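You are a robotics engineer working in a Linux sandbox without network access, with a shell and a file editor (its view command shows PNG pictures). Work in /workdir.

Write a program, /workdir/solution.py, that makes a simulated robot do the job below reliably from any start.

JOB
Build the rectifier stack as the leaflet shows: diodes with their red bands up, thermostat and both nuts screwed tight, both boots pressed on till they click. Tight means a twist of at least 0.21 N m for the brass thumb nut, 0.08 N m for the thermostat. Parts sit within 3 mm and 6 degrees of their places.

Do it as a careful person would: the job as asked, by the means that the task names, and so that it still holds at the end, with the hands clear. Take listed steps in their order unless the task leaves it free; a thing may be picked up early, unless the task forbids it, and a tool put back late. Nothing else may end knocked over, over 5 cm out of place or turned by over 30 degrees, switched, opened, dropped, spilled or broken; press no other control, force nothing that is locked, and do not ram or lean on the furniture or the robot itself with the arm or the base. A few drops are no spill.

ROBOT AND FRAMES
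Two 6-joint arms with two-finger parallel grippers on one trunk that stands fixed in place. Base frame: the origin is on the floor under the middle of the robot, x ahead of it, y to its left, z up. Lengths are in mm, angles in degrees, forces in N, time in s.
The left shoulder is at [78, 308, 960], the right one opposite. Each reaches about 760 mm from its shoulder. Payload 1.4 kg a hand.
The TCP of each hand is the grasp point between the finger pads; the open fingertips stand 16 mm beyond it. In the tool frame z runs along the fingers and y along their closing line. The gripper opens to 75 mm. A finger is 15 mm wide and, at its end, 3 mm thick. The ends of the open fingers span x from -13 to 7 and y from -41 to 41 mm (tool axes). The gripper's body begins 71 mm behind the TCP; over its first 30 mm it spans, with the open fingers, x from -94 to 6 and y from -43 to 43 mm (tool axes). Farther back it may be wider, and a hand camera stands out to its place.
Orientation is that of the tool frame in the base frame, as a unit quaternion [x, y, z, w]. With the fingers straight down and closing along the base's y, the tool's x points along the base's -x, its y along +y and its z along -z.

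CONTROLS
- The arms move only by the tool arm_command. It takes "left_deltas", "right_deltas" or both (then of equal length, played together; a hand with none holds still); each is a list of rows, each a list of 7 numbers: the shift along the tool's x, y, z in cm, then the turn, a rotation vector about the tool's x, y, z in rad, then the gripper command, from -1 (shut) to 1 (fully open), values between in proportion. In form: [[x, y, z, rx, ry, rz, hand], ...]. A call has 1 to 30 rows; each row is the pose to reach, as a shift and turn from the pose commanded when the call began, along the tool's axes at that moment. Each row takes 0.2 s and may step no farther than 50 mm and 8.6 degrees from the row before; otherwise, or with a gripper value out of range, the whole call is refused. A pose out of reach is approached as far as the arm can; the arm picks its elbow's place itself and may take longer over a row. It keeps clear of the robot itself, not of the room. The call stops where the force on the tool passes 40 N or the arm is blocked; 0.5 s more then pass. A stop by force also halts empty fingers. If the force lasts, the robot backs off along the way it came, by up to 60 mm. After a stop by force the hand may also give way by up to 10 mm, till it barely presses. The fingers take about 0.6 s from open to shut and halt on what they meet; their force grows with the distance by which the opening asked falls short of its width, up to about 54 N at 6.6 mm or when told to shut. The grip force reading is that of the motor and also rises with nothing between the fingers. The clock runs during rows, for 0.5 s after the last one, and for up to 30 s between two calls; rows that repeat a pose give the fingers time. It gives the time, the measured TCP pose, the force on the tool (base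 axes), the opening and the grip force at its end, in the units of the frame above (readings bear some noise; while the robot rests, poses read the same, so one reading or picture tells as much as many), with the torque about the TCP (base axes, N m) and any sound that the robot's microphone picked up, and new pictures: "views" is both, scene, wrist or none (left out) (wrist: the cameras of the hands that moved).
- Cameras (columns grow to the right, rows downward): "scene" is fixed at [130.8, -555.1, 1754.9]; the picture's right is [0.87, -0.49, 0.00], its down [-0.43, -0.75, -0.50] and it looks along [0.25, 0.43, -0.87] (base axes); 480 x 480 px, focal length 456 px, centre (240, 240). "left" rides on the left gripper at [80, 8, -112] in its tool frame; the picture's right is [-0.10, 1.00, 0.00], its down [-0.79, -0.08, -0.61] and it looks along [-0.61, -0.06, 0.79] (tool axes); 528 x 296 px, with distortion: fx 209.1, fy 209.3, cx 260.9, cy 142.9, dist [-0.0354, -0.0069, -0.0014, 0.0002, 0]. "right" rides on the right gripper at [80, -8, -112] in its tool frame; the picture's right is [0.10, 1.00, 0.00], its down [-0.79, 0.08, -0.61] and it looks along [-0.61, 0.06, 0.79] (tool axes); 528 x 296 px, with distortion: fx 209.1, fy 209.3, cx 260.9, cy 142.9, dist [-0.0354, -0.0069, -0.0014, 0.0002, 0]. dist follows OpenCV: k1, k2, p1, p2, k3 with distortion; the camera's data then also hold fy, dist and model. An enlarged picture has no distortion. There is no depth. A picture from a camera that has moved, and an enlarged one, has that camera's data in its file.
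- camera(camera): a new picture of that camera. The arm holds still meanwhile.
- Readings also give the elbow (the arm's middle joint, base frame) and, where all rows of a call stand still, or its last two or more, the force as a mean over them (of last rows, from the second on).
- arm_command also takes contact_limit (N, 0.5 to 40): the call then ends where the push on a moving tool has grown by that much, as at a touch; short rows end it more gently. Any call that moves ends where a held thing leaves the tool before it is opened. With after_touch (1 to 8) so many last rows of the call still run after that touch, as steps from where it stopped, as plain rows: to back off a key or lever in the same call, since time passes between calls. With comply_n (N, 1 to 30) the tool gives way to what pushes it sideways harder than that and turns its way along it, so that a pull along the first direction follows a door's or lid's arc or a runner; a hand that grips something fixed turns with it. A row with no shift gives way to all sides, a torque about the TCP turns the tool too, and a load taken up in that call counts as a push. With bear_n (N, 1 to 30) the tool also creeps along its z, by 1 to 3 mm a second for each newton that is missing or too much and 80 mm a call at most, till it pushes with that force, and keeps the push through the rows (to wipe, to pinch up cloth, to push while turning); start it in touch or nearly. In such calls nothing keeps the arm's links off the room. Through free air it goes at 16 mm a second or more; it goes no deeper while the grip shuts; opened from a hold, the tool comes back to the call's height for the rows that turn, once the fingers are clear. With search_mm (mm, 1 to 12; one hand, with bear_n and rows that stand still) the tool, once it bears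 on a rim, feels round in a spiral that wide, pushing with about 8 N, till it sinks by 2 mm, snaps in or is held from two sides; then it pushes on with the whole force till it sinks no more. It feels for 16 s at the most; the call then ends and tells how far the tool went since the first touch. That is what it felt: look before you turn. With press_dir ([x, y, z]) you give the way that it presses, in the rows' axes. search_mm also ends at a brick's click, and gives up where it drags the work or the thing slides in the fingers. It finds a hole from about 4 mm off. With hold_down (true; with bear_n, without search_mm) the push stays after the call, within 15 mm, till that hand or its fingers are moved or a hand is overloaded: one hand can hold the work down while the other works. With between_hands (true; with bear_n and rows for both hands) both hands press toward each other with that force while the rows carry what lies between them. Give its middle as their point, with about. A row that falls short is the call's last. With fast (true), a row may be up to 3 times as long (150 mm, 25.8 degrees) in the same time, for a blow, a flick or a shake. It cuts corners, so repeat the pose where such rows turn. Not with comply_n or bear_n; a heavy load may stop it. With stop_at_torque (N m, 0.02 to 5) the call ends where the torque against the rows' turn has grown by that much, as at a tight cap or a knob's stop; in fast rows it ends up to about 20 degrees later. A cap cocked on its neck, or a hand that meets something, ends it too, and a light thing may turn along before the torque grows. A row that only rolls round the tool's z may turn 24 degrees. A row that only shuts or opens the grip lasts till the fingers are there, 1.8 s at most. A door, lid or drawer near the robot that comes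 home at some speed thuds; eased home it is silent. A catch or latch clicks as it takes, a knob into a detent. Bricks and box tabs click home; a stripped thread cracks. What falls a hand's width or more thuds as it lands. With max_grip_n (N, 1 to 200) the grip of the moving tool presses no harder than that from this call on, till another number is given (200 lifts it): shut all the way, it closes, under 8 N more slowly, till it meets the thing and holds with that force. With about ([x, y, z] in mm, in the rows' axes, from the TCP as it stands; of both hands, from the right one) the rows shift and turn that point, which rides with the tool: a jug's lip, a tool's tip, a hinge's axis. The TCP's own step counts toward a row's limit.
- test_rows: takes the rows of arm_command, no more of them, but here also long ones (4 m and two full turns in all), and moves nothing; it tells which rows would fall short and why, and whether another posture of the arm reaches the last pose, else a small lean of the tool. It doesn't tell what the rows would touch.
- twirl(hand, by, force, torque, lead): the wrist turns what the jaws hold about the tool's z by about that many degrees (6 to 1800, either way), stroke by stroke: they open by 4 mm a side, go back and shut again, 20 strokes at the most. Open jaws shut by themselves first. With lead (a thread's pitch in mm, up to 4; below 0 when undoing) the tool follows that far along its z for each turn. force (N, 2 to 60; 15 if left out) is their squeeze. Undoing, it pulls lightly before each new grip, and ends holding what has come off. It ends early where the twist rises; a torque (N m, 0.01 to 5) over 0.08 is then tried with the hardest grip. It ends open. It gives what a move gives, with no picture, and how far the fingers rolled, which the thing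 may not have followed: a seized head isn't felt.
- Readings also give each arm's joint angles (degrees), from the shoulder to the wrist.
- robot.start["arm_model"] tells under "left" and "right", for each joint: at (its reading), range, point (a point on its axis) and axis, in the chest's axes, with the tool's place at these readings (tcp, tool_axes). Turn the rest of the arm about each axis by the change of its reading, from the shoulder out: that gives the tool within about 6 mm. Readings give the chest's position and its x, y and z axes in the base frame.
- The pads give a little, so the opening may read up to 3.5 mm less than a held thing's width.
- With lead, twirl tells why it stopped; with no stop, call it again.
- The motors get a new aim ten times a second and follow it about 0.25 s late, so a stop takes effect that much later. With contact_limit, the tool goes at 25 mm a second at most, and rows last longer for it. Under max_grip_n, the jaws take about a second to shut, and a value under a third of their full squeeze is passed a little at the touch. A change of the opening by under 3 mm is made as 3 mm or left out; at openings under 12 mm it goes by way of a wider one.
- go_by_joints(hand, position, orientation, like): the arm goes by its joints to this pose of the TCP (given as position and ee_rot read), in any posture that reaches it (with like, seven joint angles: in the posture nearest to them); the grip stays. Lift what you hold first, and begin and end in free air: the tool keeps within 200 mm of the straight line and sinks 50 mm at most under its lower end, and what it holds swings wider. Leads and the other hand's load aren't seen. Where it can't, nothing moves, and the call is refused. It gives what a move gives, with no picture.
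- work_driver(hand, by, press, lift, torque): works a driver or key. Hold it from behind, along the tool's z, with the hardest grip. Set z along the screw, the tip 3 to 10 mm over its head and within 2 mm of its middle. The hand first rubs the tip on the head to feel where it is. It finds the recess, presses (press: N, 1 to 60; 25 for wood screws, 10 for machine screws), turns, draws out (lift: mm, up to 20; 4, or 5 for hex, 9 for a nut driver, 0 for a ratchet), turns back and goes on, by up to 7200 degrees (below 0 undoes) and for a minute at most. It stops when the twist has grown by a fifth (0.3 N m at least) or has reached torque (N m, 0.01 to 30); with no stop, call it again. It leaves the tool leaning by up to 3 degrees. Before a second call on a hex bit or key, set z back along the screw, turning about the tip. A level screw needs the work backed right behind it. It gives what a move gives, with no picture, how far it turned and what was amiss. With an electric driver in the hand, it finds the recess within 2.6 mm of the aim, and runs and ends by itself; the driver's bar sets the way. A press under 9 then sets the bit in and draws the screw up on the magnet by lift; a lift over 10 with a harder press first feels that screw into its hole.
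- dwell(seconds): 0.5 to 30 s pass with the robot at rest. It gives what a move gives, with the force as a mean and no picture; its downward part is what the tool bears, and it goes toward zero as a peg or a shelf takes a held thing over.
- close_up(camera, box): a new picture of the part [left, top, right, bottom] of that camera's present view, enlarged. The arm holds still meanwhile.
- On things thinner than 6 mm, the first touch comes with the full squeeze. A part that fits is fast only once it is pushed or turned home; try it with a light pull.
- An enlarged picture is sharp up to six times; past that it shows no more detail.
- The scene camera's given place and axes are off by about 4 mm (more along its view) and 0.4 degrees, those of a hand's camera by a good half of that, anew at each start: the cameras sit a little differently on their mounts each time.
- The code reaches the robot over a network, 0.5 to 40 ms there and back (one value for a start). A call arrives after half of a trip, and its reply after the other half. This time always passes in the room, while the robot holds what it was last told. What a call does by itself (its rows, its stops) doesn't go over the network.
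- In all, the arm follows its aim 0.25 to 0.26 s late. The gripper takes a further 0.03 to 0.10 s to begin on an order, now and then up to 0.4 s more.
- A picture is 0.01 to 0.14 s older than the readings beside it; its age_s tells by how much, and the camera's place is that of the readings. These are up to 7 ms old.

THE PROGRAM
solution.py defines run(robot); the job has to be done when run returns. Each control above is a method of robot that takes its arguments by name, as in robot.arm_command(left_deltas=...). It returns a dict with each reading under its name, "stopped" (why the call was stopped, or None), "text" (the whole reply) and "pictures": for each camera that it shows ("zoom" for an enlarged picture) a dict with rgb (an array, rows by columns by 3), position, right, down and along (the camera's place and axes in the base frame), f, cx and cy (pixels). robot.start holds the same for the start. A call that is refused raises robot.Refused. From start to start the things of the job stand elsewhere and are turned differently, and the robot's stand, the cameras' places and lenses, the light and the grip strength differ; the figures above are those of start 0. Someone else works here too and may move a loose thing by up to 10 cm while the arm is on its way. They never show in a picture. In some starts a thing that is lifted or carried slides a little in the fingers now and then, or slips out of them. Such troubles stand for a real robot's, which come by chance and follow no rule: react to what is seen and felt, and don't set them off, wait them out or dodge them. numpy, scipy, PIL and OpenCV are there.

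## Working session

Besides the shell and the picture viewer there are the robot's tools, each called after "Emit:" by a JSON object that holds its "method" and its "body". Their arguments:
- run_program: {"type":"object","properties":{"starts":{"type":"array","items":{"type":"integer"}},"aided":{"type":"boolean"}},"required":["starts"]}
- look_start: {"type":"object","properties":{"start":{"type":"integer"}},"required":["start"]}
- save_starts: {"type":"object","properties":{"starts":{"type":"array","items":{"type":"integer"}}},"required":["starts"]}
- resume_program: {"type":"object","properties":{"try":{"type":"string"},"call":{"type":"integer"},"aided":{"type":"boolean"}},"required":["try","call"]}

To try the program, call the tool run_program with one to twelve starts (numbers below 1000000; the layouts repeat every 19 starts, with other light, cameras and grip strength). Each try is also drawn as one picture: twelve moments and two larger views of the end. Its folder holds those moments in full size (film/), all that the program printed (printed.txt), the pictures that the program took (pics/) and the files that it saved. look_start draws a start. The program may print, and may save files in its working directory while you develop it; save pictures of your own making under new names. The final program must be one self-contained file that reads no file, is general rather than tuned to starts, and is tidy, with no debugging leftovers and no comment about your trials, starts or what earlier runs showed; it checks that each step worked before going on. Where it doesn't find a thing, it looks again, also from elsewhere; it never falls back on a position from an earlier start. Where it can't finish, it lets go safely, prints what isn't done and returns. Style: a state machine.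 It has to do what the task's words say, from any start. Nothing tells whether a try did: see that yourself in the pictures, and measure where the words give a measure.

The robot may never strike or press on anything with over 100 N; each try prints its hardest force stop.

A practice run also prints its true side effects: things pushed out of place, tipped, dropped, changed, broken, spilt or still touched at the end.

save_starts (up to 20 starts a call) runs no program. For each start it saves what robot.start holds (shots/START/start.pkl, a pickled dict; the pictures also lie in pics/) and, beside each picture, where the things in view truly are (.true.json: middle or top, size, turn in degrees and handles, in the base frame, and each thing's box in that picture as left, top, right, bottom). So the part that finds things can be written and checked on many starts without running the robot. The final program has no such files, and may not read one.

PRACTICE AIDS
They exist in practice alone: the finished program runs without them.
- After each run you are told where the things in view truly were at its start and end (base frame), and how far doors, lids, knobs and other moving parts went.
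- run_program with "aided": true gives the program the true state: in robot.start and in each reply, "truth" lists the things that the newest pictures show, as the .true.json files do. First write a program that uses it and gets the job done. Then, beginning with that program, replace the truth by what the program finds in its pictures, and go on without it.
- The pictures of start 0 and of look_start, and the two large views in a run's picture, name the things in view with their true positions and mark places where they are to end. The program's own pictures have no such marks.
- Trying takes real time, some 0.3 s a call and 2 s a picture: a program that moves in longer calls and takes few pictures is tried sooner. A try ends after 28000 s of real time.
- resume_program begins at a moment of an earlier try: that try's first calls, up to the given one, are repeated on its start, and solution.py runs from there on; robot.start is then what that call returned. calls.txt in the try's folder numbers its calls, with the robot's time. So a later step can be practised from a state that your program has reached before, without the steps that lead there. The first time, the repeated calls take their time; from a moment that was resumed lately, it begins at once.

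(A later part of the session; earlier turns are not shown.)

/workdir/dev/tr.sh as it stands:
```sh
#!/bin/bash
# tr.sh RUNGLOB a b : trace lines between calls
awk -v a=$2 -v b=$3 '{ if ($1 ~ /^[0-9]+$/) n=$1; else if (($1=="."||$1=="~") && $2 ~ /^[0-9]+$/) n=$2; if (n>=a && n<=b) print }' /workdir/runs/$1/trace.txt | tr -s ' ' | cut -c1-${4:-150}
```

```bash
cd /workdir/dev; ./tr.sh 029_start62 214 246 150 | cut -c1-140; ls ../runs/029_start62/o02[2-4]* | xargs -n1 basename | tr '\n' ' '
```

```text
 . 214 l grasp z 754.9 lag [0.17 -0.73 0.63] [-0.20 -0.10 -0.20] F [5 -1 -1] tq 0.03 gap 64.2 
 . 215 l grip z 754.4 lag [-1.1 -1.2 0.03] [-0.20 0.20 -0.10] F [4 -2 2] tq 0.05 gap 49.6 
 . 216 l rise z 778.3 lag [-0.11 -1.0 -6.0] [-0.30 -0.00 -0.00] F [0 -1 -6] tq -0.01 gap 49.6 
216 CARRY lower bar
 ~ 217 look_in_hand 0.88/0.88 n152 d [-0.95 0.12 0.68] r [-0.04 0.02 0.00]
218 ALIGN lower bar
 ~ 220 look_in_hand 0.82/0.89 n180 d [3.1 0.01 4.3] r [0.61 -0.50 -0.13]
 ~ 220 look_at_base 0.94/0.95 n128 d [0.58 0.95 1.3] r [-0.22 -0.08 0.29]
 . 221 l align z 862.7 lag [-4.8 0.41 -4.4] [0.30 1.1 -0.10] F [2 -6 -4] tq 0.00 gap 49.3 
 . 222 l settle z 860.3 lag [-4.6 1.6 -6.5] [0.30 1.2 -0.20] F [3 -5 -4] tq -0.04 gap 49.3 
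 . 223 l settle z 865.1 lag [-4.5 -0.09 -3.7] [0.20 1.2 -0.20] F [-1 3 -4] tq 0.01 gap 49.3 
 . 224 l settle z 859.5 lag [-4.3 0.67 -6.6] [0.60 1.4 -0.00] F [1 -6 -3] tq 0.03 gap 49.3 
224 INSERT lower bar
 . 225 l insert z 854.3 lag [-4.7 1.8 -6.7] [0.60 1.4 -0.00] F [1 -5 -5] tq 0.03 gap 49.3 
 . 226 l insert z 836.2 lag [-4.3 1.5 -6.7] [0.40 1.4 0.10] F [3 -10 -4] tq 0.01 gap 49.3 
226 ALIGN lower bar
 ~ 228 look_in_hand 0.87/0.87 n187 d [-0.05 -0.06 0.05] r [0.04 0.06 0.01]
 ~ 228 look_at_base 0.83/0.84 n169 d [0.66 0.16 1.3] r [0.15 -0.07 0.06]
 . 229 l align z 831.9 lag [-5.0 1.5 -8.1] [0.20 1.4 -0.10] F [-3 6 -5] tq 0.05 gap 49.3 
 . 230 l settle z 837.0 lag [-4.5 0.87 -4.4] [-0.10 1.3 -0.10] F [-2 5 -5] tq 0.04 gap 49.3 
 . 231 l settle z 831.4 lag [-4.4 1.4 -6.4] [0.10 1.2 -0.20] F [1 -5 -4] tq -0.02 gap 49.3 
 . 232 l settle z 835.2 lag [-4.1 0.61 -4.5] [0.30 1.2 -0.10] F [2 -6 -4] tq -0.01 gap 49.3 
232 INSERT lower bar
 . 233 l insert z 830.0 lag [-4.2 0.92 0.14] [0.20 1.0 -0.00] F [2 -6 3] tq 0.04 gap 49.3 
 . 234 l wiggle z 830.5 lag [-2.8 0.56 -2.0] [0.40 0.90 -0.20] F [1 -5 1] tq -0.04 gap 49.3 
 . 235 l insert z 829.7 lag [-3.0 0.62 -0.06] [0.40 0.80 -0.20] F [1 -6 3] tq -0.10 gap 49.3 
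 . 236 l insert z 838.8 lag [-3.5 0.54 -4.0] [0.30 0.90 -0.10] F [-3 7 -5] tq 0.00 gap 49.3 
236 ALIGN lower bar
 ~ 238 look_in_hand 0.89/0.89 n189 d [-0.02 0.03 0.07] r [-0.01 0.56 -0.01]
 ~ 238 look_at_base 0.87/0.87 n174 d [-0.54 0.15 0.37] r [0.04 -0.02 -0.03]
 . 239 l align z 831.2 lag [-3.4 0.66 -5.4] [0.50 1.2 -0.10] F [4 -7 -2] tq 0.04 gap 49.3 
 . 240 l settle z 831.8 lag [-3.9 1.1 -6.1] [0.30 1.2 -0.10] F [1 1 -5] tq 0.03 gap 49.3 
 . 241 l settle z 834.2 lag [-3.7 0.63 -4.3] [-0.10 1.2 -0.20] F [-1 2 -4] tq 0.01 gap 49.3 
 . 242 l settle z 832.3 lag [-3.5 0.18 -4.3] [-0.10 1.2 -0.20] F [1 -1 -3] tq 0.02 gap 49.3 
242 INSERT lower bar
 . 243 l insert z 829.6 lag [-3.8 0.95 0.87] [-0.10 1.1 -0.20] F [0 -5 3] tq 0.00 gap 49.3 
 . 244 l wiggle z 830.7 lag [-2.4 -0.52 -1.1] [0.10 0.60 -0.20] F [3 -11 2] tq -0.02 gap 49.3 
 . 245 l insert z 829.7 lag [-2.0 0.05 1.1] [0.20 0.50 -0.10] F [2 -5 4] tq -0.04 gap 49.3 
 . 246 l insert z 837.6 lag [-2.6 0.87 -4.1] [0.50 0.80 -0.10] F [-3 4 -4] tq 0.01 gap 49.3 
246 ALIGN lower bar
o0220_look_at_base.jpg o0220_look_in_hand.jpg o0228_look_at_base.jpg o0228_look_in_hand.jpg o0238_look_at_base.jpg o0238_look_in_hand.jpg o0248_look_at_base.jpg o0248_look_in_hand.jpg 
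```

```bash
cd /workdir/dev; ls; wc -l *.py
```

```text
arm.py
body.pkl
c1.py
c2.py
c3.py
c4.py
calviews.py
ck_a1.pkl
ck_a2.pkl
ck_a3.pkl
ck_a4.pkl
ck_a5.pkl
ck_a6.pkl
ck_a7.pkl
ck_a8.pkl
ck_a9.pkl
ck_b.pkl
ck_t0.pkl
data.py
dimfit.py
dv.py
e1.py
e2.py
e3.py
e4.py
e5.py
e6.py
ed.py
exp_lib.py
fake.py
find.py
fit.py
hand.py
job.py
kin.py
kin0.py
kin_old.py
layouts.pkl
lg.py
logp.py
m1.py
mk.sh
mkscene.py
mkstate.py
off.py
parts.py
parts0.py
plan.py
rl.py
sheet.py
states.pkl
sum.sh
t1.py
t2.py
t3.py
t4.py
t5.py
t6.py
t_base.py
t_body.py
t_body2.py
t_body3.py
t_find.py
t_kin.py
t_lag.py
t_lay.py
t_m2.py
t_map.py
t_plan.py
tr.sh
trace.py
truths.pkl
worlds.pkl
x1.py
x10.py
x11.py
x2.py
x3.py
x4.py
x5.py
x6.py
x7.py
x8.py
x9.py
xlib.py
   168 arm.py
    35 c1.py
    37 c2.py
    14 c3.py
    36 c4.py
    27 calviews.py
    30 data.py
    45 dimfit.py
    18 dv.py
    12 e1.py
    32 e2.py
    23 e3.py
    35 e4.py
    42 e5.py
    16 e6.py
     9 ed.py
    45 exp_lib.py
    22 fake.py
   269 find.py
   318 fit.py
   203 hand.py
   613 job.py
   141 kin.py
    19 kin0.py
   123 kin_old.py
     7 lg.py
    11 logp.py
    18 m1.py
    11 mkscene.py
    14 mkstate.py
     6 off.py
   145 parts.py
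    12 parts0.py
   502 plan.py
    14 rl.py
    13 sheet.py
    16 t1.py
    38 t2.py
     5 t3.py
     6 t4.py
    36 t5.py
    25 t6.py
     9 t_base.py
    20 t_body.py
    14 t_body2.py
    14 t_body3.py
    19 t_find.py
    16 t_kin.py
    17 t_lag.py
    22 t_lay.py
    13 t_m2.py
    13 t_map.py
    36 t_plan.py
   104 trace.py
    16 x1.py
    16 x10.py
    19 x11.py
    22 x2.py
    14 x3.py
    19 x4.py
    15 x5.py
    49 x6.py
    42 x7.py
    24 x8.py
    17 x9.py
   113 xlib.py
  3874 total
```

```bash
cd /workdir/dev; cat job.py
```

```text
# --------------------------------------------------------- the state machine

MATES = {DIODE: LOCATOR, BLUE_BOOT: LOWER_BAR, RED_BOOT: UPPER_BAR}
SLEEVE_TOP = PLATE_Z + 36
BASE_CORNERS = np.r_[grid((-120, 120), (-70, 70), 0), grid((-120, 120), (-70, 70), PLATE_Z), grid((-STUD_X, STUD_X), (0,), STUD_TOP)]
STUD_GRIP = Grip(7.6, 9, round_grip(3.8, PLATE_Z + 27, 8).poses)
SCREW_GRIP_N = {THERMOSTAT: 40, NUT: 200}
TIGHT_NM = {THERMOSTAT: 0.16, NUT: 0.28}


class State(Enum):
    FIND_BASE = auto()
    CALIBRATE = auto()
    SURVEY = auto()
    SITE_BASE = auto()
    TOW = auto()
    CHOOSE_PART = auto()
    PLAN = auto()
    INSPECT = auto()
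    GRASP = auto()
    DRAG = auto()
    CARRY = auto()
    SET_DOWN = auto()
    ALIGN = auto()
    INSERT = auto()
    SCREW = auto()
    PRESS = auto()
    VERIFY = auto()
    RECOVER = auto()
    FINISH = auto()
    DONE = auto()


class Trouble(Exception):
    """Something went other than planned, and the state at hand can't mend it."""


def turned(T, centre, degrees):
    return twist(T, np.r_[0, 0, 0, 0, 0, np.radians(degrees)], centre)


def ledges(kind, place):
    """The heights above its place at which a part can be caught on its way down."""
    return [entry_rise(kind, place)] + ([SLEEVE_TOP - place[2, 3]] if kind.radius is None else [])


class Job:
    """The state machine: each state is the method of its name, which gives the next state."""

    def __init__(self, robot):
        self.robot = robot
        self.arms = [Arm(robot, hand) for hand in SIDE]
        self.scene = Scene()
        self.rng = np.random.default_rng(1)
        self.steps = list(STEPS)
        self.tries = Counter()
        self.views, self.sweeps = [], 0
        self.sited, self.pull, self.tow_way = False, None, []
        self.part = self.move = self.seated = self.trouble = None
        self.banned, self.ledges = [], []

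    def run(self, state=State.FIND_BASE):
        while state is not State.DONE:
            state = self.step(state)

    def step(self, state):
        try:
            return getattr(self, state.name.lower())()
        except (Trouble, self.robot.Refused) as trouble:
            self.trouble = str(trouble)
            return State.DONE if state is State.FINISH else State.RECOVER

    def again(self, what, limit):
        """Count a try at something within the step at hand; False once there have been too many."""
        self.tries[what] += 1
        return self.tries[what] <= limit

    @property
    def arm(self):
        return self.move.arm

    @property
    def place(self):
        return self.steps[0][1]

    # ---- moving

    def travel(self, arm, tool):
        for other in self.arms:
            if other is not arm and apart(other.aim, polar_pose(other.hand, 72, 260, 1000))[0] > 30:
                self.park(other)
        self.follow_route(arm, tool)

    def follow_route(self, arm, tool):
        arm.anchor()
        stopped = arm.run(self.scene.route(arm, tool, None if arm.hold is None else self.part))
        if stopped:
            raise Trouble(stopped)
        arm.anchor()

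    def park(self, arm):
        tool = polar_pose(arm.hand, 72, 260, 1000)
        if arm.tool[2, 3] < 930 and self.scene.things:
            self.follow_route(arm, tool)
        else:
            arm.swing(tool)

    def let_go(self, arm, opening, height=HOVER):
        arm.grip(opening)
        arm.hold = None
        arm.rise(height)
        arm.anchor()

    # ---- looking

    def sweep(self):
        """Views of the whole table, each time from somewhat other places."""
        views, by = [], (0, 11, -7)[self.sweeps % 3]
        self.sweeps += 1
        for arm in self.arms:
            self.park(arm)
        for arm in self.arms:
            arm.opening = 0
            for tool in ([polar_pose(arm.hand, a + by, 250, 1000) for a in (50, 20, -10, -40)]
                         + [polar_pose(arm.hand, a + by, 425, 960, 7) for a in (-44, -22, 0, 22, 44)]):
                arm.swing(tool)
                views.append(arm.picture(grow=4))
            self.park(arm)
        return views

    def look_at(self, arm, part):
        """Fit a part near where it is taken to lie; True if it shows there."""
        view, others = arm.picture(part.corners, margin=16), self.scene.others(part)
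        sigma = (3, 3, 2, 2, 2, 2) if part.kind.radius is None else (3, 3, 1.5, 1 + 4 * part.lying, 1 + 4 * part.lying, 10)
        turns = (0, 30, -30, 180) if part.lying else (0,)
        fit = max((locate([view], part.kind.shape, turned(part.T, part.middle, a), sigma, part.middle, others, 30) for a in turns),
                  key=lambda f: f.merit)
        T = settled(part.kind, fit.T)
        if max(fit.merit, 0) * colour_score([view], part.look, T, others) < 0.42 ** 2:
            return False
        part.T = T
        return True

    def look_round(self, arm, part):
        """Search the table round the place where a part was; True if it is found again."""
        views, middle = [arm.picture()], part.middle
        azimuth = np.degrees(np.arctan2(*(middle - arm_base(arm.hand))[1::-1])) * arm.side
        radius = np.linalg.norm((middle - arm_base(arm.hand))[:2])
        arm.opening = 0
        for by in (-14, 14):
            self.travel(arm, polar_pose(arm.hand, np.clip(azimuth + by, -55, 70), np.clip(radius - 110, 240, 450), 930, 7))
            views.append(arm.picture(grow=4))
        known = [thing for thing in self.scene.things if thing is not part]
        found = find_things(views, {part.kind: 1}, known, middle[:2] - 170, middle[:2] + 170)
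        if found:
            part.T = found[0].T
        return bool(found)

    def look_in_hand(self, view):
        """Fit the held part in the tool's frame; True if it shows between the fingers."""
        arm, shape = self.arm, self.part.kind.shape
        seen = copy.copy(view)
        seen.T = inv(arm.model.fingers)
        pads = np.array([0, 0, 10.0])
        fit = locate([seen], shape, arm.hold, (1.5, 1, 1.5, 2, 3, 2), pads, reach=14)
        if fit.merit < 0.55:
            rolls = (0, -10, 10, -20, 20) if self.part.kind.radius is None else (0,)
            starts = [twist(arm.hold, np.radians([0, 0, 0, roll, 0, 0]), pads) for roll in rolls[1:]] + [
                twist(arm.hold, np.radians([0, 0, 0, 0, pitch, 0]), pads) for pitch in (0, -12, 12, -25, 25)]
            wide = max((locate([seen], shape, T, (4, 2, 4, 5, 8, 3), pads, reach=45) for T in starts), key=lambda f: f.merit)
            fit = wide if wide.merit > fit.merit + 0.08 else fit
        if fit.merit > 0.3:
            arm.hold = fit.T
        self.part.T = view.T @ arm.model.fingers @ arm.hold
        return fit.merit > 0.3

    def look_at_base(self, views, focus):
        """The base's pose as these views show it, most exact at a point of it. The scene's base follows."""
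        base, others = self.scene.base, self.scene.others(self.scene.base)
        pivot = apply(base.T, focus)
        fit = locate(views, BASE.shape, base.T, (2.5, 2.5, 2, 0.4, 0.4, 0.8), pivot, others, 10)
        if fit.merit < 0.5:
            loose = [(thing.kind.shape, thing.T) for thing in self.scene.loose]
            wide = locate(views, BASE.shape, base.T, (30, 30, 2, 0.4, 0.4, 10), pivot, loose, 90, (0, -4, 4, -9, 9, -15, 15))
            fit = max(fit, wide, key=lambda f: f.merit)
        if fit.merit < 0.3:
            raise Trouble('the lower heat sink is not where it was')
        self.scene.move_base(levelled(fit.T, focus))
        return fit.T

    # ---- states: getting to know the table

    def find_base(self):
        self.views = self.sweep()
        T = find_base(self.views)
        if T is None:
            return State.FIND_BASE if self.again('find base', 2) else self.give_up('the lower heat sink was not found')
        self.scene.things = [Thing(BASE, T)]
        return State.CALIBRATE

    def calibrate(self):
        calibration = Calibration({arm.hand: arm.model for arm in self.arms}, self.scene.base.T)
        for arm in self.arms:
            options, good = base_view_poses(arm, calibration.base, self.rng), 0
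            for _ in range(min(len(options), 14)):
                tool, _ = options.pop(int(np.argmax([calibration.gain(arm.hand, T, noise) for T, noise in options])))
                arm.swing(tool)
                doubt, top = calibration.doubt(arm.hand, arm.read()), calibration.top()
                view = arm.picture(apply(calibration.base, BASE_CORNERS), margin=10 + 2 * doubt[:3].max(), grow=4)
                reach = np.clip(2.5 * min(doubt[:3].max(), 25) * view.f / np.linalg.norm(view.eye - top), 6, 80)
                fit = locate([view], BASE.shape, calibration.base, np.minimum(2 * doubt, np.repeat([40, 8], 3)), top,
                             reach=reach, turns=(0,) if doubt[5] < 1 else (-6, -3, 0, 3, 6))
                self.views.append(view)
                if fit.share > 0.6:
                    calibration.add(arm.hand, view, fit)
                    good += 1
                if good == 9:
                    break
            if good < 4:
                self.park(arm)
                return State.FIND_BASE if self.again('find base', 2) else self.give_up('the cameras could not be calibrated')
            self.measure_fingers(arm)
            self.park(arm)
        self.scene.base.T = calibration.base
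        for view in self.views:
            view.T, view.colours = view.arm.model.camera(view.read), {}
        for arm in self.arms:
            arm.balance = white_balance([view for view in self.views if view.arm is arm], calibration.base)
        return State.SURVEY

    def measure_fingers(self, arm):
        """Where the fingertips are in the camera's frame."""
        arm.swing(polar_pose(arm.hand, 0, 300, 940, -10))
        shapes = {}
        for opening in (70, 20):
            gap = arm.grip(opening)
            view = arm.picture(apply(arm.tool, [(6, -45, 16), (6, 45, 16), (6, 0, -15)]))
            view.T, view.blocked[:] = arm.model.mount, False
            shapes[view] = finger_shape(gap)
        fit = locate(list(shapes), shapes, np.eye(4), (3, 3, 3, 0.2, 0.2, 0.2), np.array([6, 0, 10.0]), reach=24)
        if fit.share > 0.35:
            arm.model.fingers = inv(arm.model.mount) @ fit.T @ pose(None, (-0.9, 0, 2.3))

    def survey(self):
        scene = self.scene
        views, self.views = self.views or self.sweep(), []
        scene.things = [thing for thing in scene.things if thing not in scene.loose]
        if self.sweeps > 1:
            self.look_at_base(best_views(views, apply(scene.base.T, BASE_CORNERS), (), 3), (0, 0, PLATE_Z))
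        wanted = {kind: kind.count - len(scene.of(kind)) for kind in LOOSE_KINDS}
        scene.things += find_things(views, wanted, list(scene.things), MAP_LOW, MAP_HIGH)
        scene.add_washer_rest()
        scene.map_mat(views)
        return State.SITE_BASE

    # ---- states: bringing the base within easy reach

    def site_base(self):
        if not self.sited and self.again('site', 12):
            self.pull, self.tow_way, in_the_way = plan_tow(self.scene, self.arms)
            if in_the_way:
                self.part, self.banned = in_the_way[0], []
                return State.PLAN
            if self.pull:
                return State.TOW
        if not self.sited:
            self.sited, self.tow_way = True, []
            self.tries.clear()
        return State.CHOOSE_PART

    def tow(self):
        scene, (side, shift) = self.scene, self.pull
        stud = np.array([side * STUD_X, 0, 0])
        tools = shifted((spins(NUT)[:, None] @ STUD_GRIP.poses).reshape(-1, 4, 4), apply(scene.base.T, stud))
        after = copy.copy(scene)
        after.things = [thing for thing in scene.things if thing.kind is not BASE] + [Thing(BASE, towed(scene.base.T, side, shift)[-1])]
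        costs = [scene.hand_cost(arm, tools, STUD_GRIP.opening, [], 50) + after.hand_cost(arm, shifted(tools, shift), STUD_GRIP.opening, [], 50)
                 for arm in self.arms]
        k, g = np.unravel_index(np.argmin(costs), np.shape(costs))
        if not np.isfinite(costs[k][g]):
            self.tries['site'] = 99
            return State.SITE_BASE
        arm, tool = self.arms[k], tools[g]
        arm.opening = STUD_GRIP.opening
        self.travel(arm, shifted(tool, 50 * UP))
        before = apply(scene.base.T, stud)
        error = apply(self.look_at_base([arm.picture()], stud + STUD_TOP * UP), stud) - before
        if np.linalg.norm(error) > 15:
            return State.SURVEY
        tool = shifted(tool, error)
        if arm.line(tool, 10):
            raise Trouble('the hand met something on its way to a stud')
        if abs(arm.grip(0, max_grip_n=30) - STUD_GRIP.width) < 3:
            arm.line(shifted(tool, shift + 6 * unit(shift)), 8)
            arm.line(shifted(arm.aim, -4 * unit(shift)), 4)
            scene.move_base(towed(scene.base.T, side, (arm.tool[:3, 3] - tool[:3, 3]) * (1, 1, 0))[-1])
        self.let_go(arm, STUD_GRIP.opening, 50)
        self.travel(arm, self.overview(arm, apply(scene.base.T, [0, 0, 0])))
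        self.look_at_base([arm.picture()], stud + PLATE_Z * UP)
        return State.SITE_BASE

    def overview(self, arm, point):
        """A high tool pose from which the camera sees the table round a point."""
        away = (point - arm_base(arm.hand))[:2]
        azimuth = np.degrees(np.arctan2(away[1], away[0])) * arm.side
        return polar_pose(arm.hand, np.clip(azimuth, -55, 70), np.clip(np.linalg.norm(away) - 20, 240, 450), 930, 0)

    # ---- states: fetching a part

    def choose_part(self):
        if not self.steps:
            return State.FINISH
        kind, place = self.steps[0]
        goal = self.scene.base.T @ place
        options = sorted((thing for thing in self.scene.of(kind) if not thing.built),
                         key=lambda thing: np.linalg.norm(thing.T[:2, 3] - goal[:2, 3]))
        if not options:
            return State.SURVEY if self.again('survey', 3) else self.give_up('no %s was found' % kind.name)
        self.part, self.banned = options[self.tries['no way'] % len(options)], []
        return State.PLAN

    def plan(self):
        scene, part = self.scene, self.part
        if not self.again('plan', 14 if self.sited else 40):
            return self.give_up('the %s could not be brought to its place' % part.kind.name)
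        if self.sited:
            self.move = plan_move(scene, self.arms, part, scene.base.T @ self.place,
                                  entry_rise(part.kind, self.place) + 14, banned=self.banned)
        else:
            self.move = plan_move(scene, self.arms, part, None, keep_clear=[Thing(BASE, T) for T in self.tow_way], banned=self.banned)
        if self.move:
            return State.INSPECT
        if not self.sited:
            self.tries['site'] = 99
            return State.SITE_BASE
        if not self.again('no way', 3):
            return self.give_up('no grasp was found for the %s' % part.kind.name)
        others = [thing for thing in scene.of(part.kind) if not thing.built]
        return State.CHOOSE_PART if self.tries['no way'] % len(others) else State.SURVEY

    def inspect(self):
        arm, move, part = self.arm, self.move, self.part
        arm.opening = move.grip.opening
        self.travel(arm, shifted(move.tool, HOVER * UP))
        before = Thing(part.kind, part.T)
        if not self.look_at(arm, part):
            if not self.again('lost', 4):
                return self.give_up('the %s could not be made out' % part.kind.name)
            self.banned.append(move.tool)
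            return State.PLAN if self.look_round(arm, part) else State.SURVEY
        if part.kind.radius and not part.lying:
            tool = shifted(move.tool, part.middle - before.middle)
        else:
            tool = part.T @ inv(before.T) @ move.tool
        distance, angle = apart(tool, move.tool)
        if distance > 12 or angle > 25 or np.isinf(self.scene.hand_cost(arm, tool[None], move.grip.opening, [part], 30)[0]):
            return State.PLAN
        move.tool = tool
        return State.GRASP

    def grasp(self):
        arm, move, part = self.arm, self.move, self.part
        stopped = arm.line(shifted(move.tool, 4 * UP), 10)
        if not stopped:
            stopped = arm.settle(shifted(move.tool, 4 * UP), within=0.8, tries=1) > 5 or arm.line(arm.toward(move.tool), 4)
        error = apply(inv(move.tool), arm.tool[:3, 3])
        if stopped or np.linalg.norm(error) > 3.5 or not self.fits_grip(arm.grip(0, max_grip_n=30 if part.kind.radius else 200)):
            self.banned.append(move.tool)
            self.let_go(arm, move.grip.opening)
            return State.PLAN
        arm.hold = shifted(inv(move.tool) @ part.T, -error * (1, 0, 1))
        if move.purpose == 'drag':
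            return State.DRAG
        stopped = arm.rise(30, 8)
        if stopped or not self.fits_grip(arm.gap):
            raise Trouble('the %s did not come up' % part.kind.name)
        return State.CARRY

    def fits_grip(self, gap):
        return -5 < gap - self.move.grip.width < 3.5

    def drag(self):
        arm, move, part = self.arm, self.move, self.part
        shift = (move.target[:3, 3] - part.T[:3, 3]) * (1, 1, 0)
        start = arm.tool
        arm.line(shifted(arm.aim, shift + UP), 6)
        part.T = shifted(part.T, (arm.tool[:3, 3] - start[:3, 3]) * (1, 1, 0))
        self.let_go(arm, move.grip.opening)
        self.banned = []
        return State.PLAN if self.look_round(arm, part) else State.SURVEY

    def carry(self):
        arm, move, part = self.arm, self.move, self.part
        self.look_in_hand(arm.picture(Thing(part.kind, arm.tool @ arm.hold).corners, margin=10))
        if move.purpose != 'build':
            return State.SET_DOWN
        rise = entry_rise(part.kind, self.place)
        tool, cost = self.best_spin(self.scene.base.T @ self.place, rise + 14)
        if np.isinf(cost):
            move.target = None
            return State.SET_DOWN
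        self.travel(arm, shifted(tool, (rise + 12) * UP))
        self.ledges = ledges(part.kind, self.place)
        return State.ALIGN

    def best_spin(self, target, lift, near=None):
        """Of the tool poses that have the held part at a target, the best or the nearest to another, and its cost."""
        arm, part = self.arm, self.part
        tools = target @ spins(part.kind) @ inv(arm.hold)
        if near is not None and part.kind.radius:
            centre = target[:3, 3]
            angles = np.arange(0, 360, 1.0)
            best = min(angles, key=lambda a: apart(target @ pose(rot_z(np.radians(a))) @ inv(arm.hold), near)[1])
            tools = (target @ pose(rot_z(np.radians(best))) @ inv(arm.hold))[None]
        elif near is not None:
            tools = min(tools, key=lambda T: apart(T, near)[1])[None]
        costs = self.scene.hand_cost(arm, shifted(tools, (self.move.grip.sink + 1.5) * UP), self.move.grip.opening, [part], lift,
                                     EASY_LEAN.get(part.kind, 20) if self.move.purpose == 'build' else 28)
        return tools[costs.argmin()], costs.min()

    def release_height(self, tool):
        """How far above a tool pose the fingers keep off what is below them."""
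        balls = hand_balls(self.arm.hand, self.move.grip.width + 4)
        heights = np.arange(0, 12, 0.5)
        pts = apply(tool, balls[:, :3]) + heights[:, None, None] * UP
        return heights[np.argmax(self.scene.clearance(pts, balls[:, 3], [self.part]).min(1) > -0.3)]

    def set_down(self):
        arm, move, part = self.arm, self.move, self.part
        tool, cost = (None, np.inf) if move.target is None else self.best_spin(move.target, 30)
        if np.isinf(cost):
            poses, prices = relay_poses(self.scene, part, [Thing(BASE, T) for T in self.tow_way])
            options = [(*self.best_spin(T, 30), price + np.linalg.norm(T[:2, 3] - (400, arm.tool[1, 3])) / 100)
                       for T, price in zip(poses, prices)]
            tool, cost, _ = min(options, key=lambda option: option[1] + option[2], default=(None, np.inf, 0))
        if np.isinf(cost):
            raise Trouble('there is no room to put down the %s' % part.kind.name)
        target = tool @ arm.hold
        self.travel(arm, shifted(tool, 30 * UP))
        self.look_in_hand(arm.picture(Thing(part.kind, arm.tool @ arm.hold).corners, margin=10))
        tool = self.best_spin(target, 30, tool)[0]
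        tool = shifted(tool, self.release_height(tool) * UP)
        arm.line(shifted(tool, 4 * UP), 10)
        arm.line(shifted(arm.aim, (tool[2, 3] - arm.tool[2, 3] - 0.7) * UP), 2.5)
        part.T = settled(part.kind, target)
        self.let_go(arm, move.grip.opening)
        self.banned = []
        if not self.look_at(arm, part) and not self.look_round(arm, part):
            return State.SURVEY
        return State.PLAN if self.sited else State.SITE_BASE

    # ---- states: building it in

    def align(self):
        """Look at the held part and at what it goes on, and bring it just above the next ledge."""
        arm, part, place, scene = self.arm, self.part, self.place, self.scene
        if not self.fits_grip(arm.gap):
            raise Trouble('the %s slipped out' % part.kind.name)
        ledge = self.ledges[0]
        entry = place[:3, 3] + ledge * UP
        part.T = arm.tool @ arm.hold
        wide = arm.picture()
        close = arm.picture(np.r_[part.corners, apply(scene.base.T, [entry, entry - min(ledge, 25) * UP])], margin=7)
        self.look_in_hand(close)
        frame = self.look_at_base([wide, close], entry)
        if part.kind in MATES:
            mate = scene.of(MATES[part.kind])[0]
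            fit = refine([close, wide], mate.kind.shape, frame @ mate.place, (0.8, 0.8, 0.5, 0.3, 0.3, 0.4), apply(frame, entry),
                         scene.others(mate))
            frame = fit.T @ inv(mate.place) if fit.share > 0.4 else frame
        self.seated = self.best_spin(frame @ place, ledge, arm.tool)[0]
        above = shifted(self.seated, (ledge + 3) * UP)
        distance, angle = apart(arm.tool, shifted(above, (arm.tool[2, 3] - above[2, 3]) * UP))
        if (distance > 9 or angle > 6) and self.again('align', 5):
            arm.line(arm.toward(shifted(above, 9 * UP)), 8)
            return State.ALIGN
        arm.line(arm.toward(above), 5)
        arm.settle(above, apply(arm.hold, grid((0,) if part.kind.radius else (-STUD_X, STUD_X), (0,), 0)), tries=3)
        return State.INSERT

    def height(self):
        """How far the hand is above where it has the part in its place."""
        return self.arm.tool[2, 3] - self.seated[2, 3]

    def insert(self):
        """Take the part past the next ledge, and from the last one down to its place."""
        arm, part = self.arm, self.part
        ledge, end = self.ledges[0], self.release_height(self.seated)
        free = shifted(arm.aim, -self.height() * UP)
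        depth = ledge - 4.5 if part.kind in EASY_LEAN else max(ledge - 5, end - 1)
        arm.line(shifted(free, depth * UP), 2.5)
        if self.height() > ledge - 2.2:
            self.wiggle(shifted(free, self.height() * UP))
            arm.line(shifted(free, depth * UP), 2.5)
        if self.height() > ledge - 2.2:
            arm.line(shifted(free, (ledge + 8) * UP), 5)
            if not self.again('insert', 6):
                raise Trouble('the %s does not go on' % part.kind.name)
            return State.ALIGN
        self.ledges.pop(0)
        if self.ledges:
            arm.line(shifted(free, (self.ledges[0] + 6) * UP), 8)
            return State.ALIGN
        if part.kind in EASY_LEAN:
            return State.SCREW if part.kind in TIGHT_NM else State.PRESS
        arm.line(shifted(free, end * UP), 6)
        return State.VERIFY

    def wiggle(self, touching):
        """Feel for the way in: circle and twist from the aim at which the part just touches, with a growing push."""
        arm = self.arm
        centre, k = (touching @ arm.hold)[:3, 3], np.arange(28)
        twists = (self.part.kind.radius is None) * (0.5 + k / 25) * np.sin(1.45 * k)
        shifts = np.c_[(1 + k / 12) * np.cos(0.9 * k), (1 + k / 12) * np.sin(0.9 * k), -0.3 - k / 16]
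        tools = [shifted(turned(touching, centre, a), d) for a, d in zip(twists, shifts)] + [shifted(touching, -2 * UP)]
        arm.play([arm.model.command(T) for T in tools])

    def screw(self):
        arm, part, scene = self.arm, self.part, self.scene
        centre, opening = (self.seated @ arm.hold)[:3, 3], self.move.grip.width + 9
        angles = np.arange(-240, 241, 5)
        tools = np.array([turned(self.seated, centre, a) for a in angles])
        free = np.isfinite(scene.hand_cost(arm, shifted(tools, UP), opening, [part], 0)) & (arm.model.slack(tools) > 8)
        low = high = len(angles) // 2
        while low > 0 and free[low - 1]:
            low -= 1
        while high < len(angles) - 1 and free[high + 1]:
            high += 1
        spare = max(angles[high] - angles[low] - 150, 0) / 2
        first, last = angles[high] - spare, angles[low] + spare
        height, now, tight = self.height(), 0, 0
        for count in range(int(7000 / max(first - last, 30))):
            height = max(height - 1.5, 0)
            start = now if count == 0 and now - last > 40 else first
            self.stroke(shifted(self.seated, height * UP), centre, now, start, last, opening)
            now = last
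            tight = tight + 1 if abs(arm.torque[2]) > TIGHT_NM[part.kind] else 0
            if tight == 2:
                return State.VERIFY
        raise Trouble('the %s does not get tight' % part.kind.name)

    def stroke(self, tool, centre, now, first, last, opening):
        """Open, go back from one angle to the first, shut, and turn to the last."""
        arm, rows = self.arm, []

        def sweep(a, b, step):
            return [arm.model.command(turned(tool, centre, angle)) for angle in np.linspace(a, b, int(abs(a - b) / step) + 2)[1:]]

        if now != first:
            back = [arm.commanded] + sweep(now, first, 22)
            rows = [(T, opening) for T in back + back[-1:] * 2] + [(back[-1], 0)] * 2
        forth = sweep(first, last, 15)
        rows += [(T, 0) for T in forth + forth[-1:] * 2]
        commands, openings = zip(*rows)
        arm.play(commands, openings, fast=True, max_grip_n=SCREW_GRIP_N[self.part.kind])

    def press(self):
        arm = self.arm
        arm.grip(0, max_grip_n=200)
        free = shifted(arm.aim, -self.height() * UP)
        for height in (3, -2, -5, -8, -11):
            arm.line(shifted(free, height * UP), 3)
            if arm.heard('snap') or self.height() - height > 10:
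                break
        arm.line(shifted(free, self.height() * UP), 4)
        return State.VERIFY

    def verify(self):
        arm, part, scene = self.arm, self.part, self.scene
        self.let_go(arm, self.move.grip.width + 9, max(entry_rise(part.kind, self.place) - self.height(), 30))
        part.place, part.built = self.place, True
        part.T = scene.base.T @ part.place
        wide, close = arm.picture(), arm.picture(part.corners, margin=12)
        frame = self.look_at_base([wide, close], self.place[:3, 3])
        fit = locate([close], part.kind.shape, frame @ self.place, (0.8, 0.8, 5, 2, 2, 0.5), None, scene.others(part), 20)
        self.check = (fit.merit, (inv(frame) @ fit.T)[:3, 3] - self.place[:3, 3], np.degrees(np.arccos(min(frame[:3, 2] @ fit.T[:3, 2], 1))))
        self.steps.pop(0)
        self.tries.clear()
        return State.CHOOSE_PART

    # ---- states: trouble, and the end

    def give_up(self, reason):
        self.trouble = reason
        return State.FINISH

    def recover(self):
        if not self.again('recover', 4):
            return State.FINISH
        for arm in self.arms:
            if arm.hold is not None and self.fits_grip(arm.gap):
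                arm.rise(30)
                self.move.target, self.move.purpose = None, 'relay'
                return State.SET_DOWN
            if arm.tool[2, 3] < 900:
                self.let_go(arm, max(arm.gap, arm.opening), 50)
            arm.hold = None
        return State.SURVEY

    def finish(self):
        if self.steps:
            print('Stopped: %s.' % self.trouble)
            print('Not done: ' + ', '.join(kind.name for kind, _ in self.steps))
        else:
            print('The rectifier stack is built.')
        for arm in self.arms:
            self.park(arm)
        return State.DONE


def run(robot):
    Job(robot).run()
```

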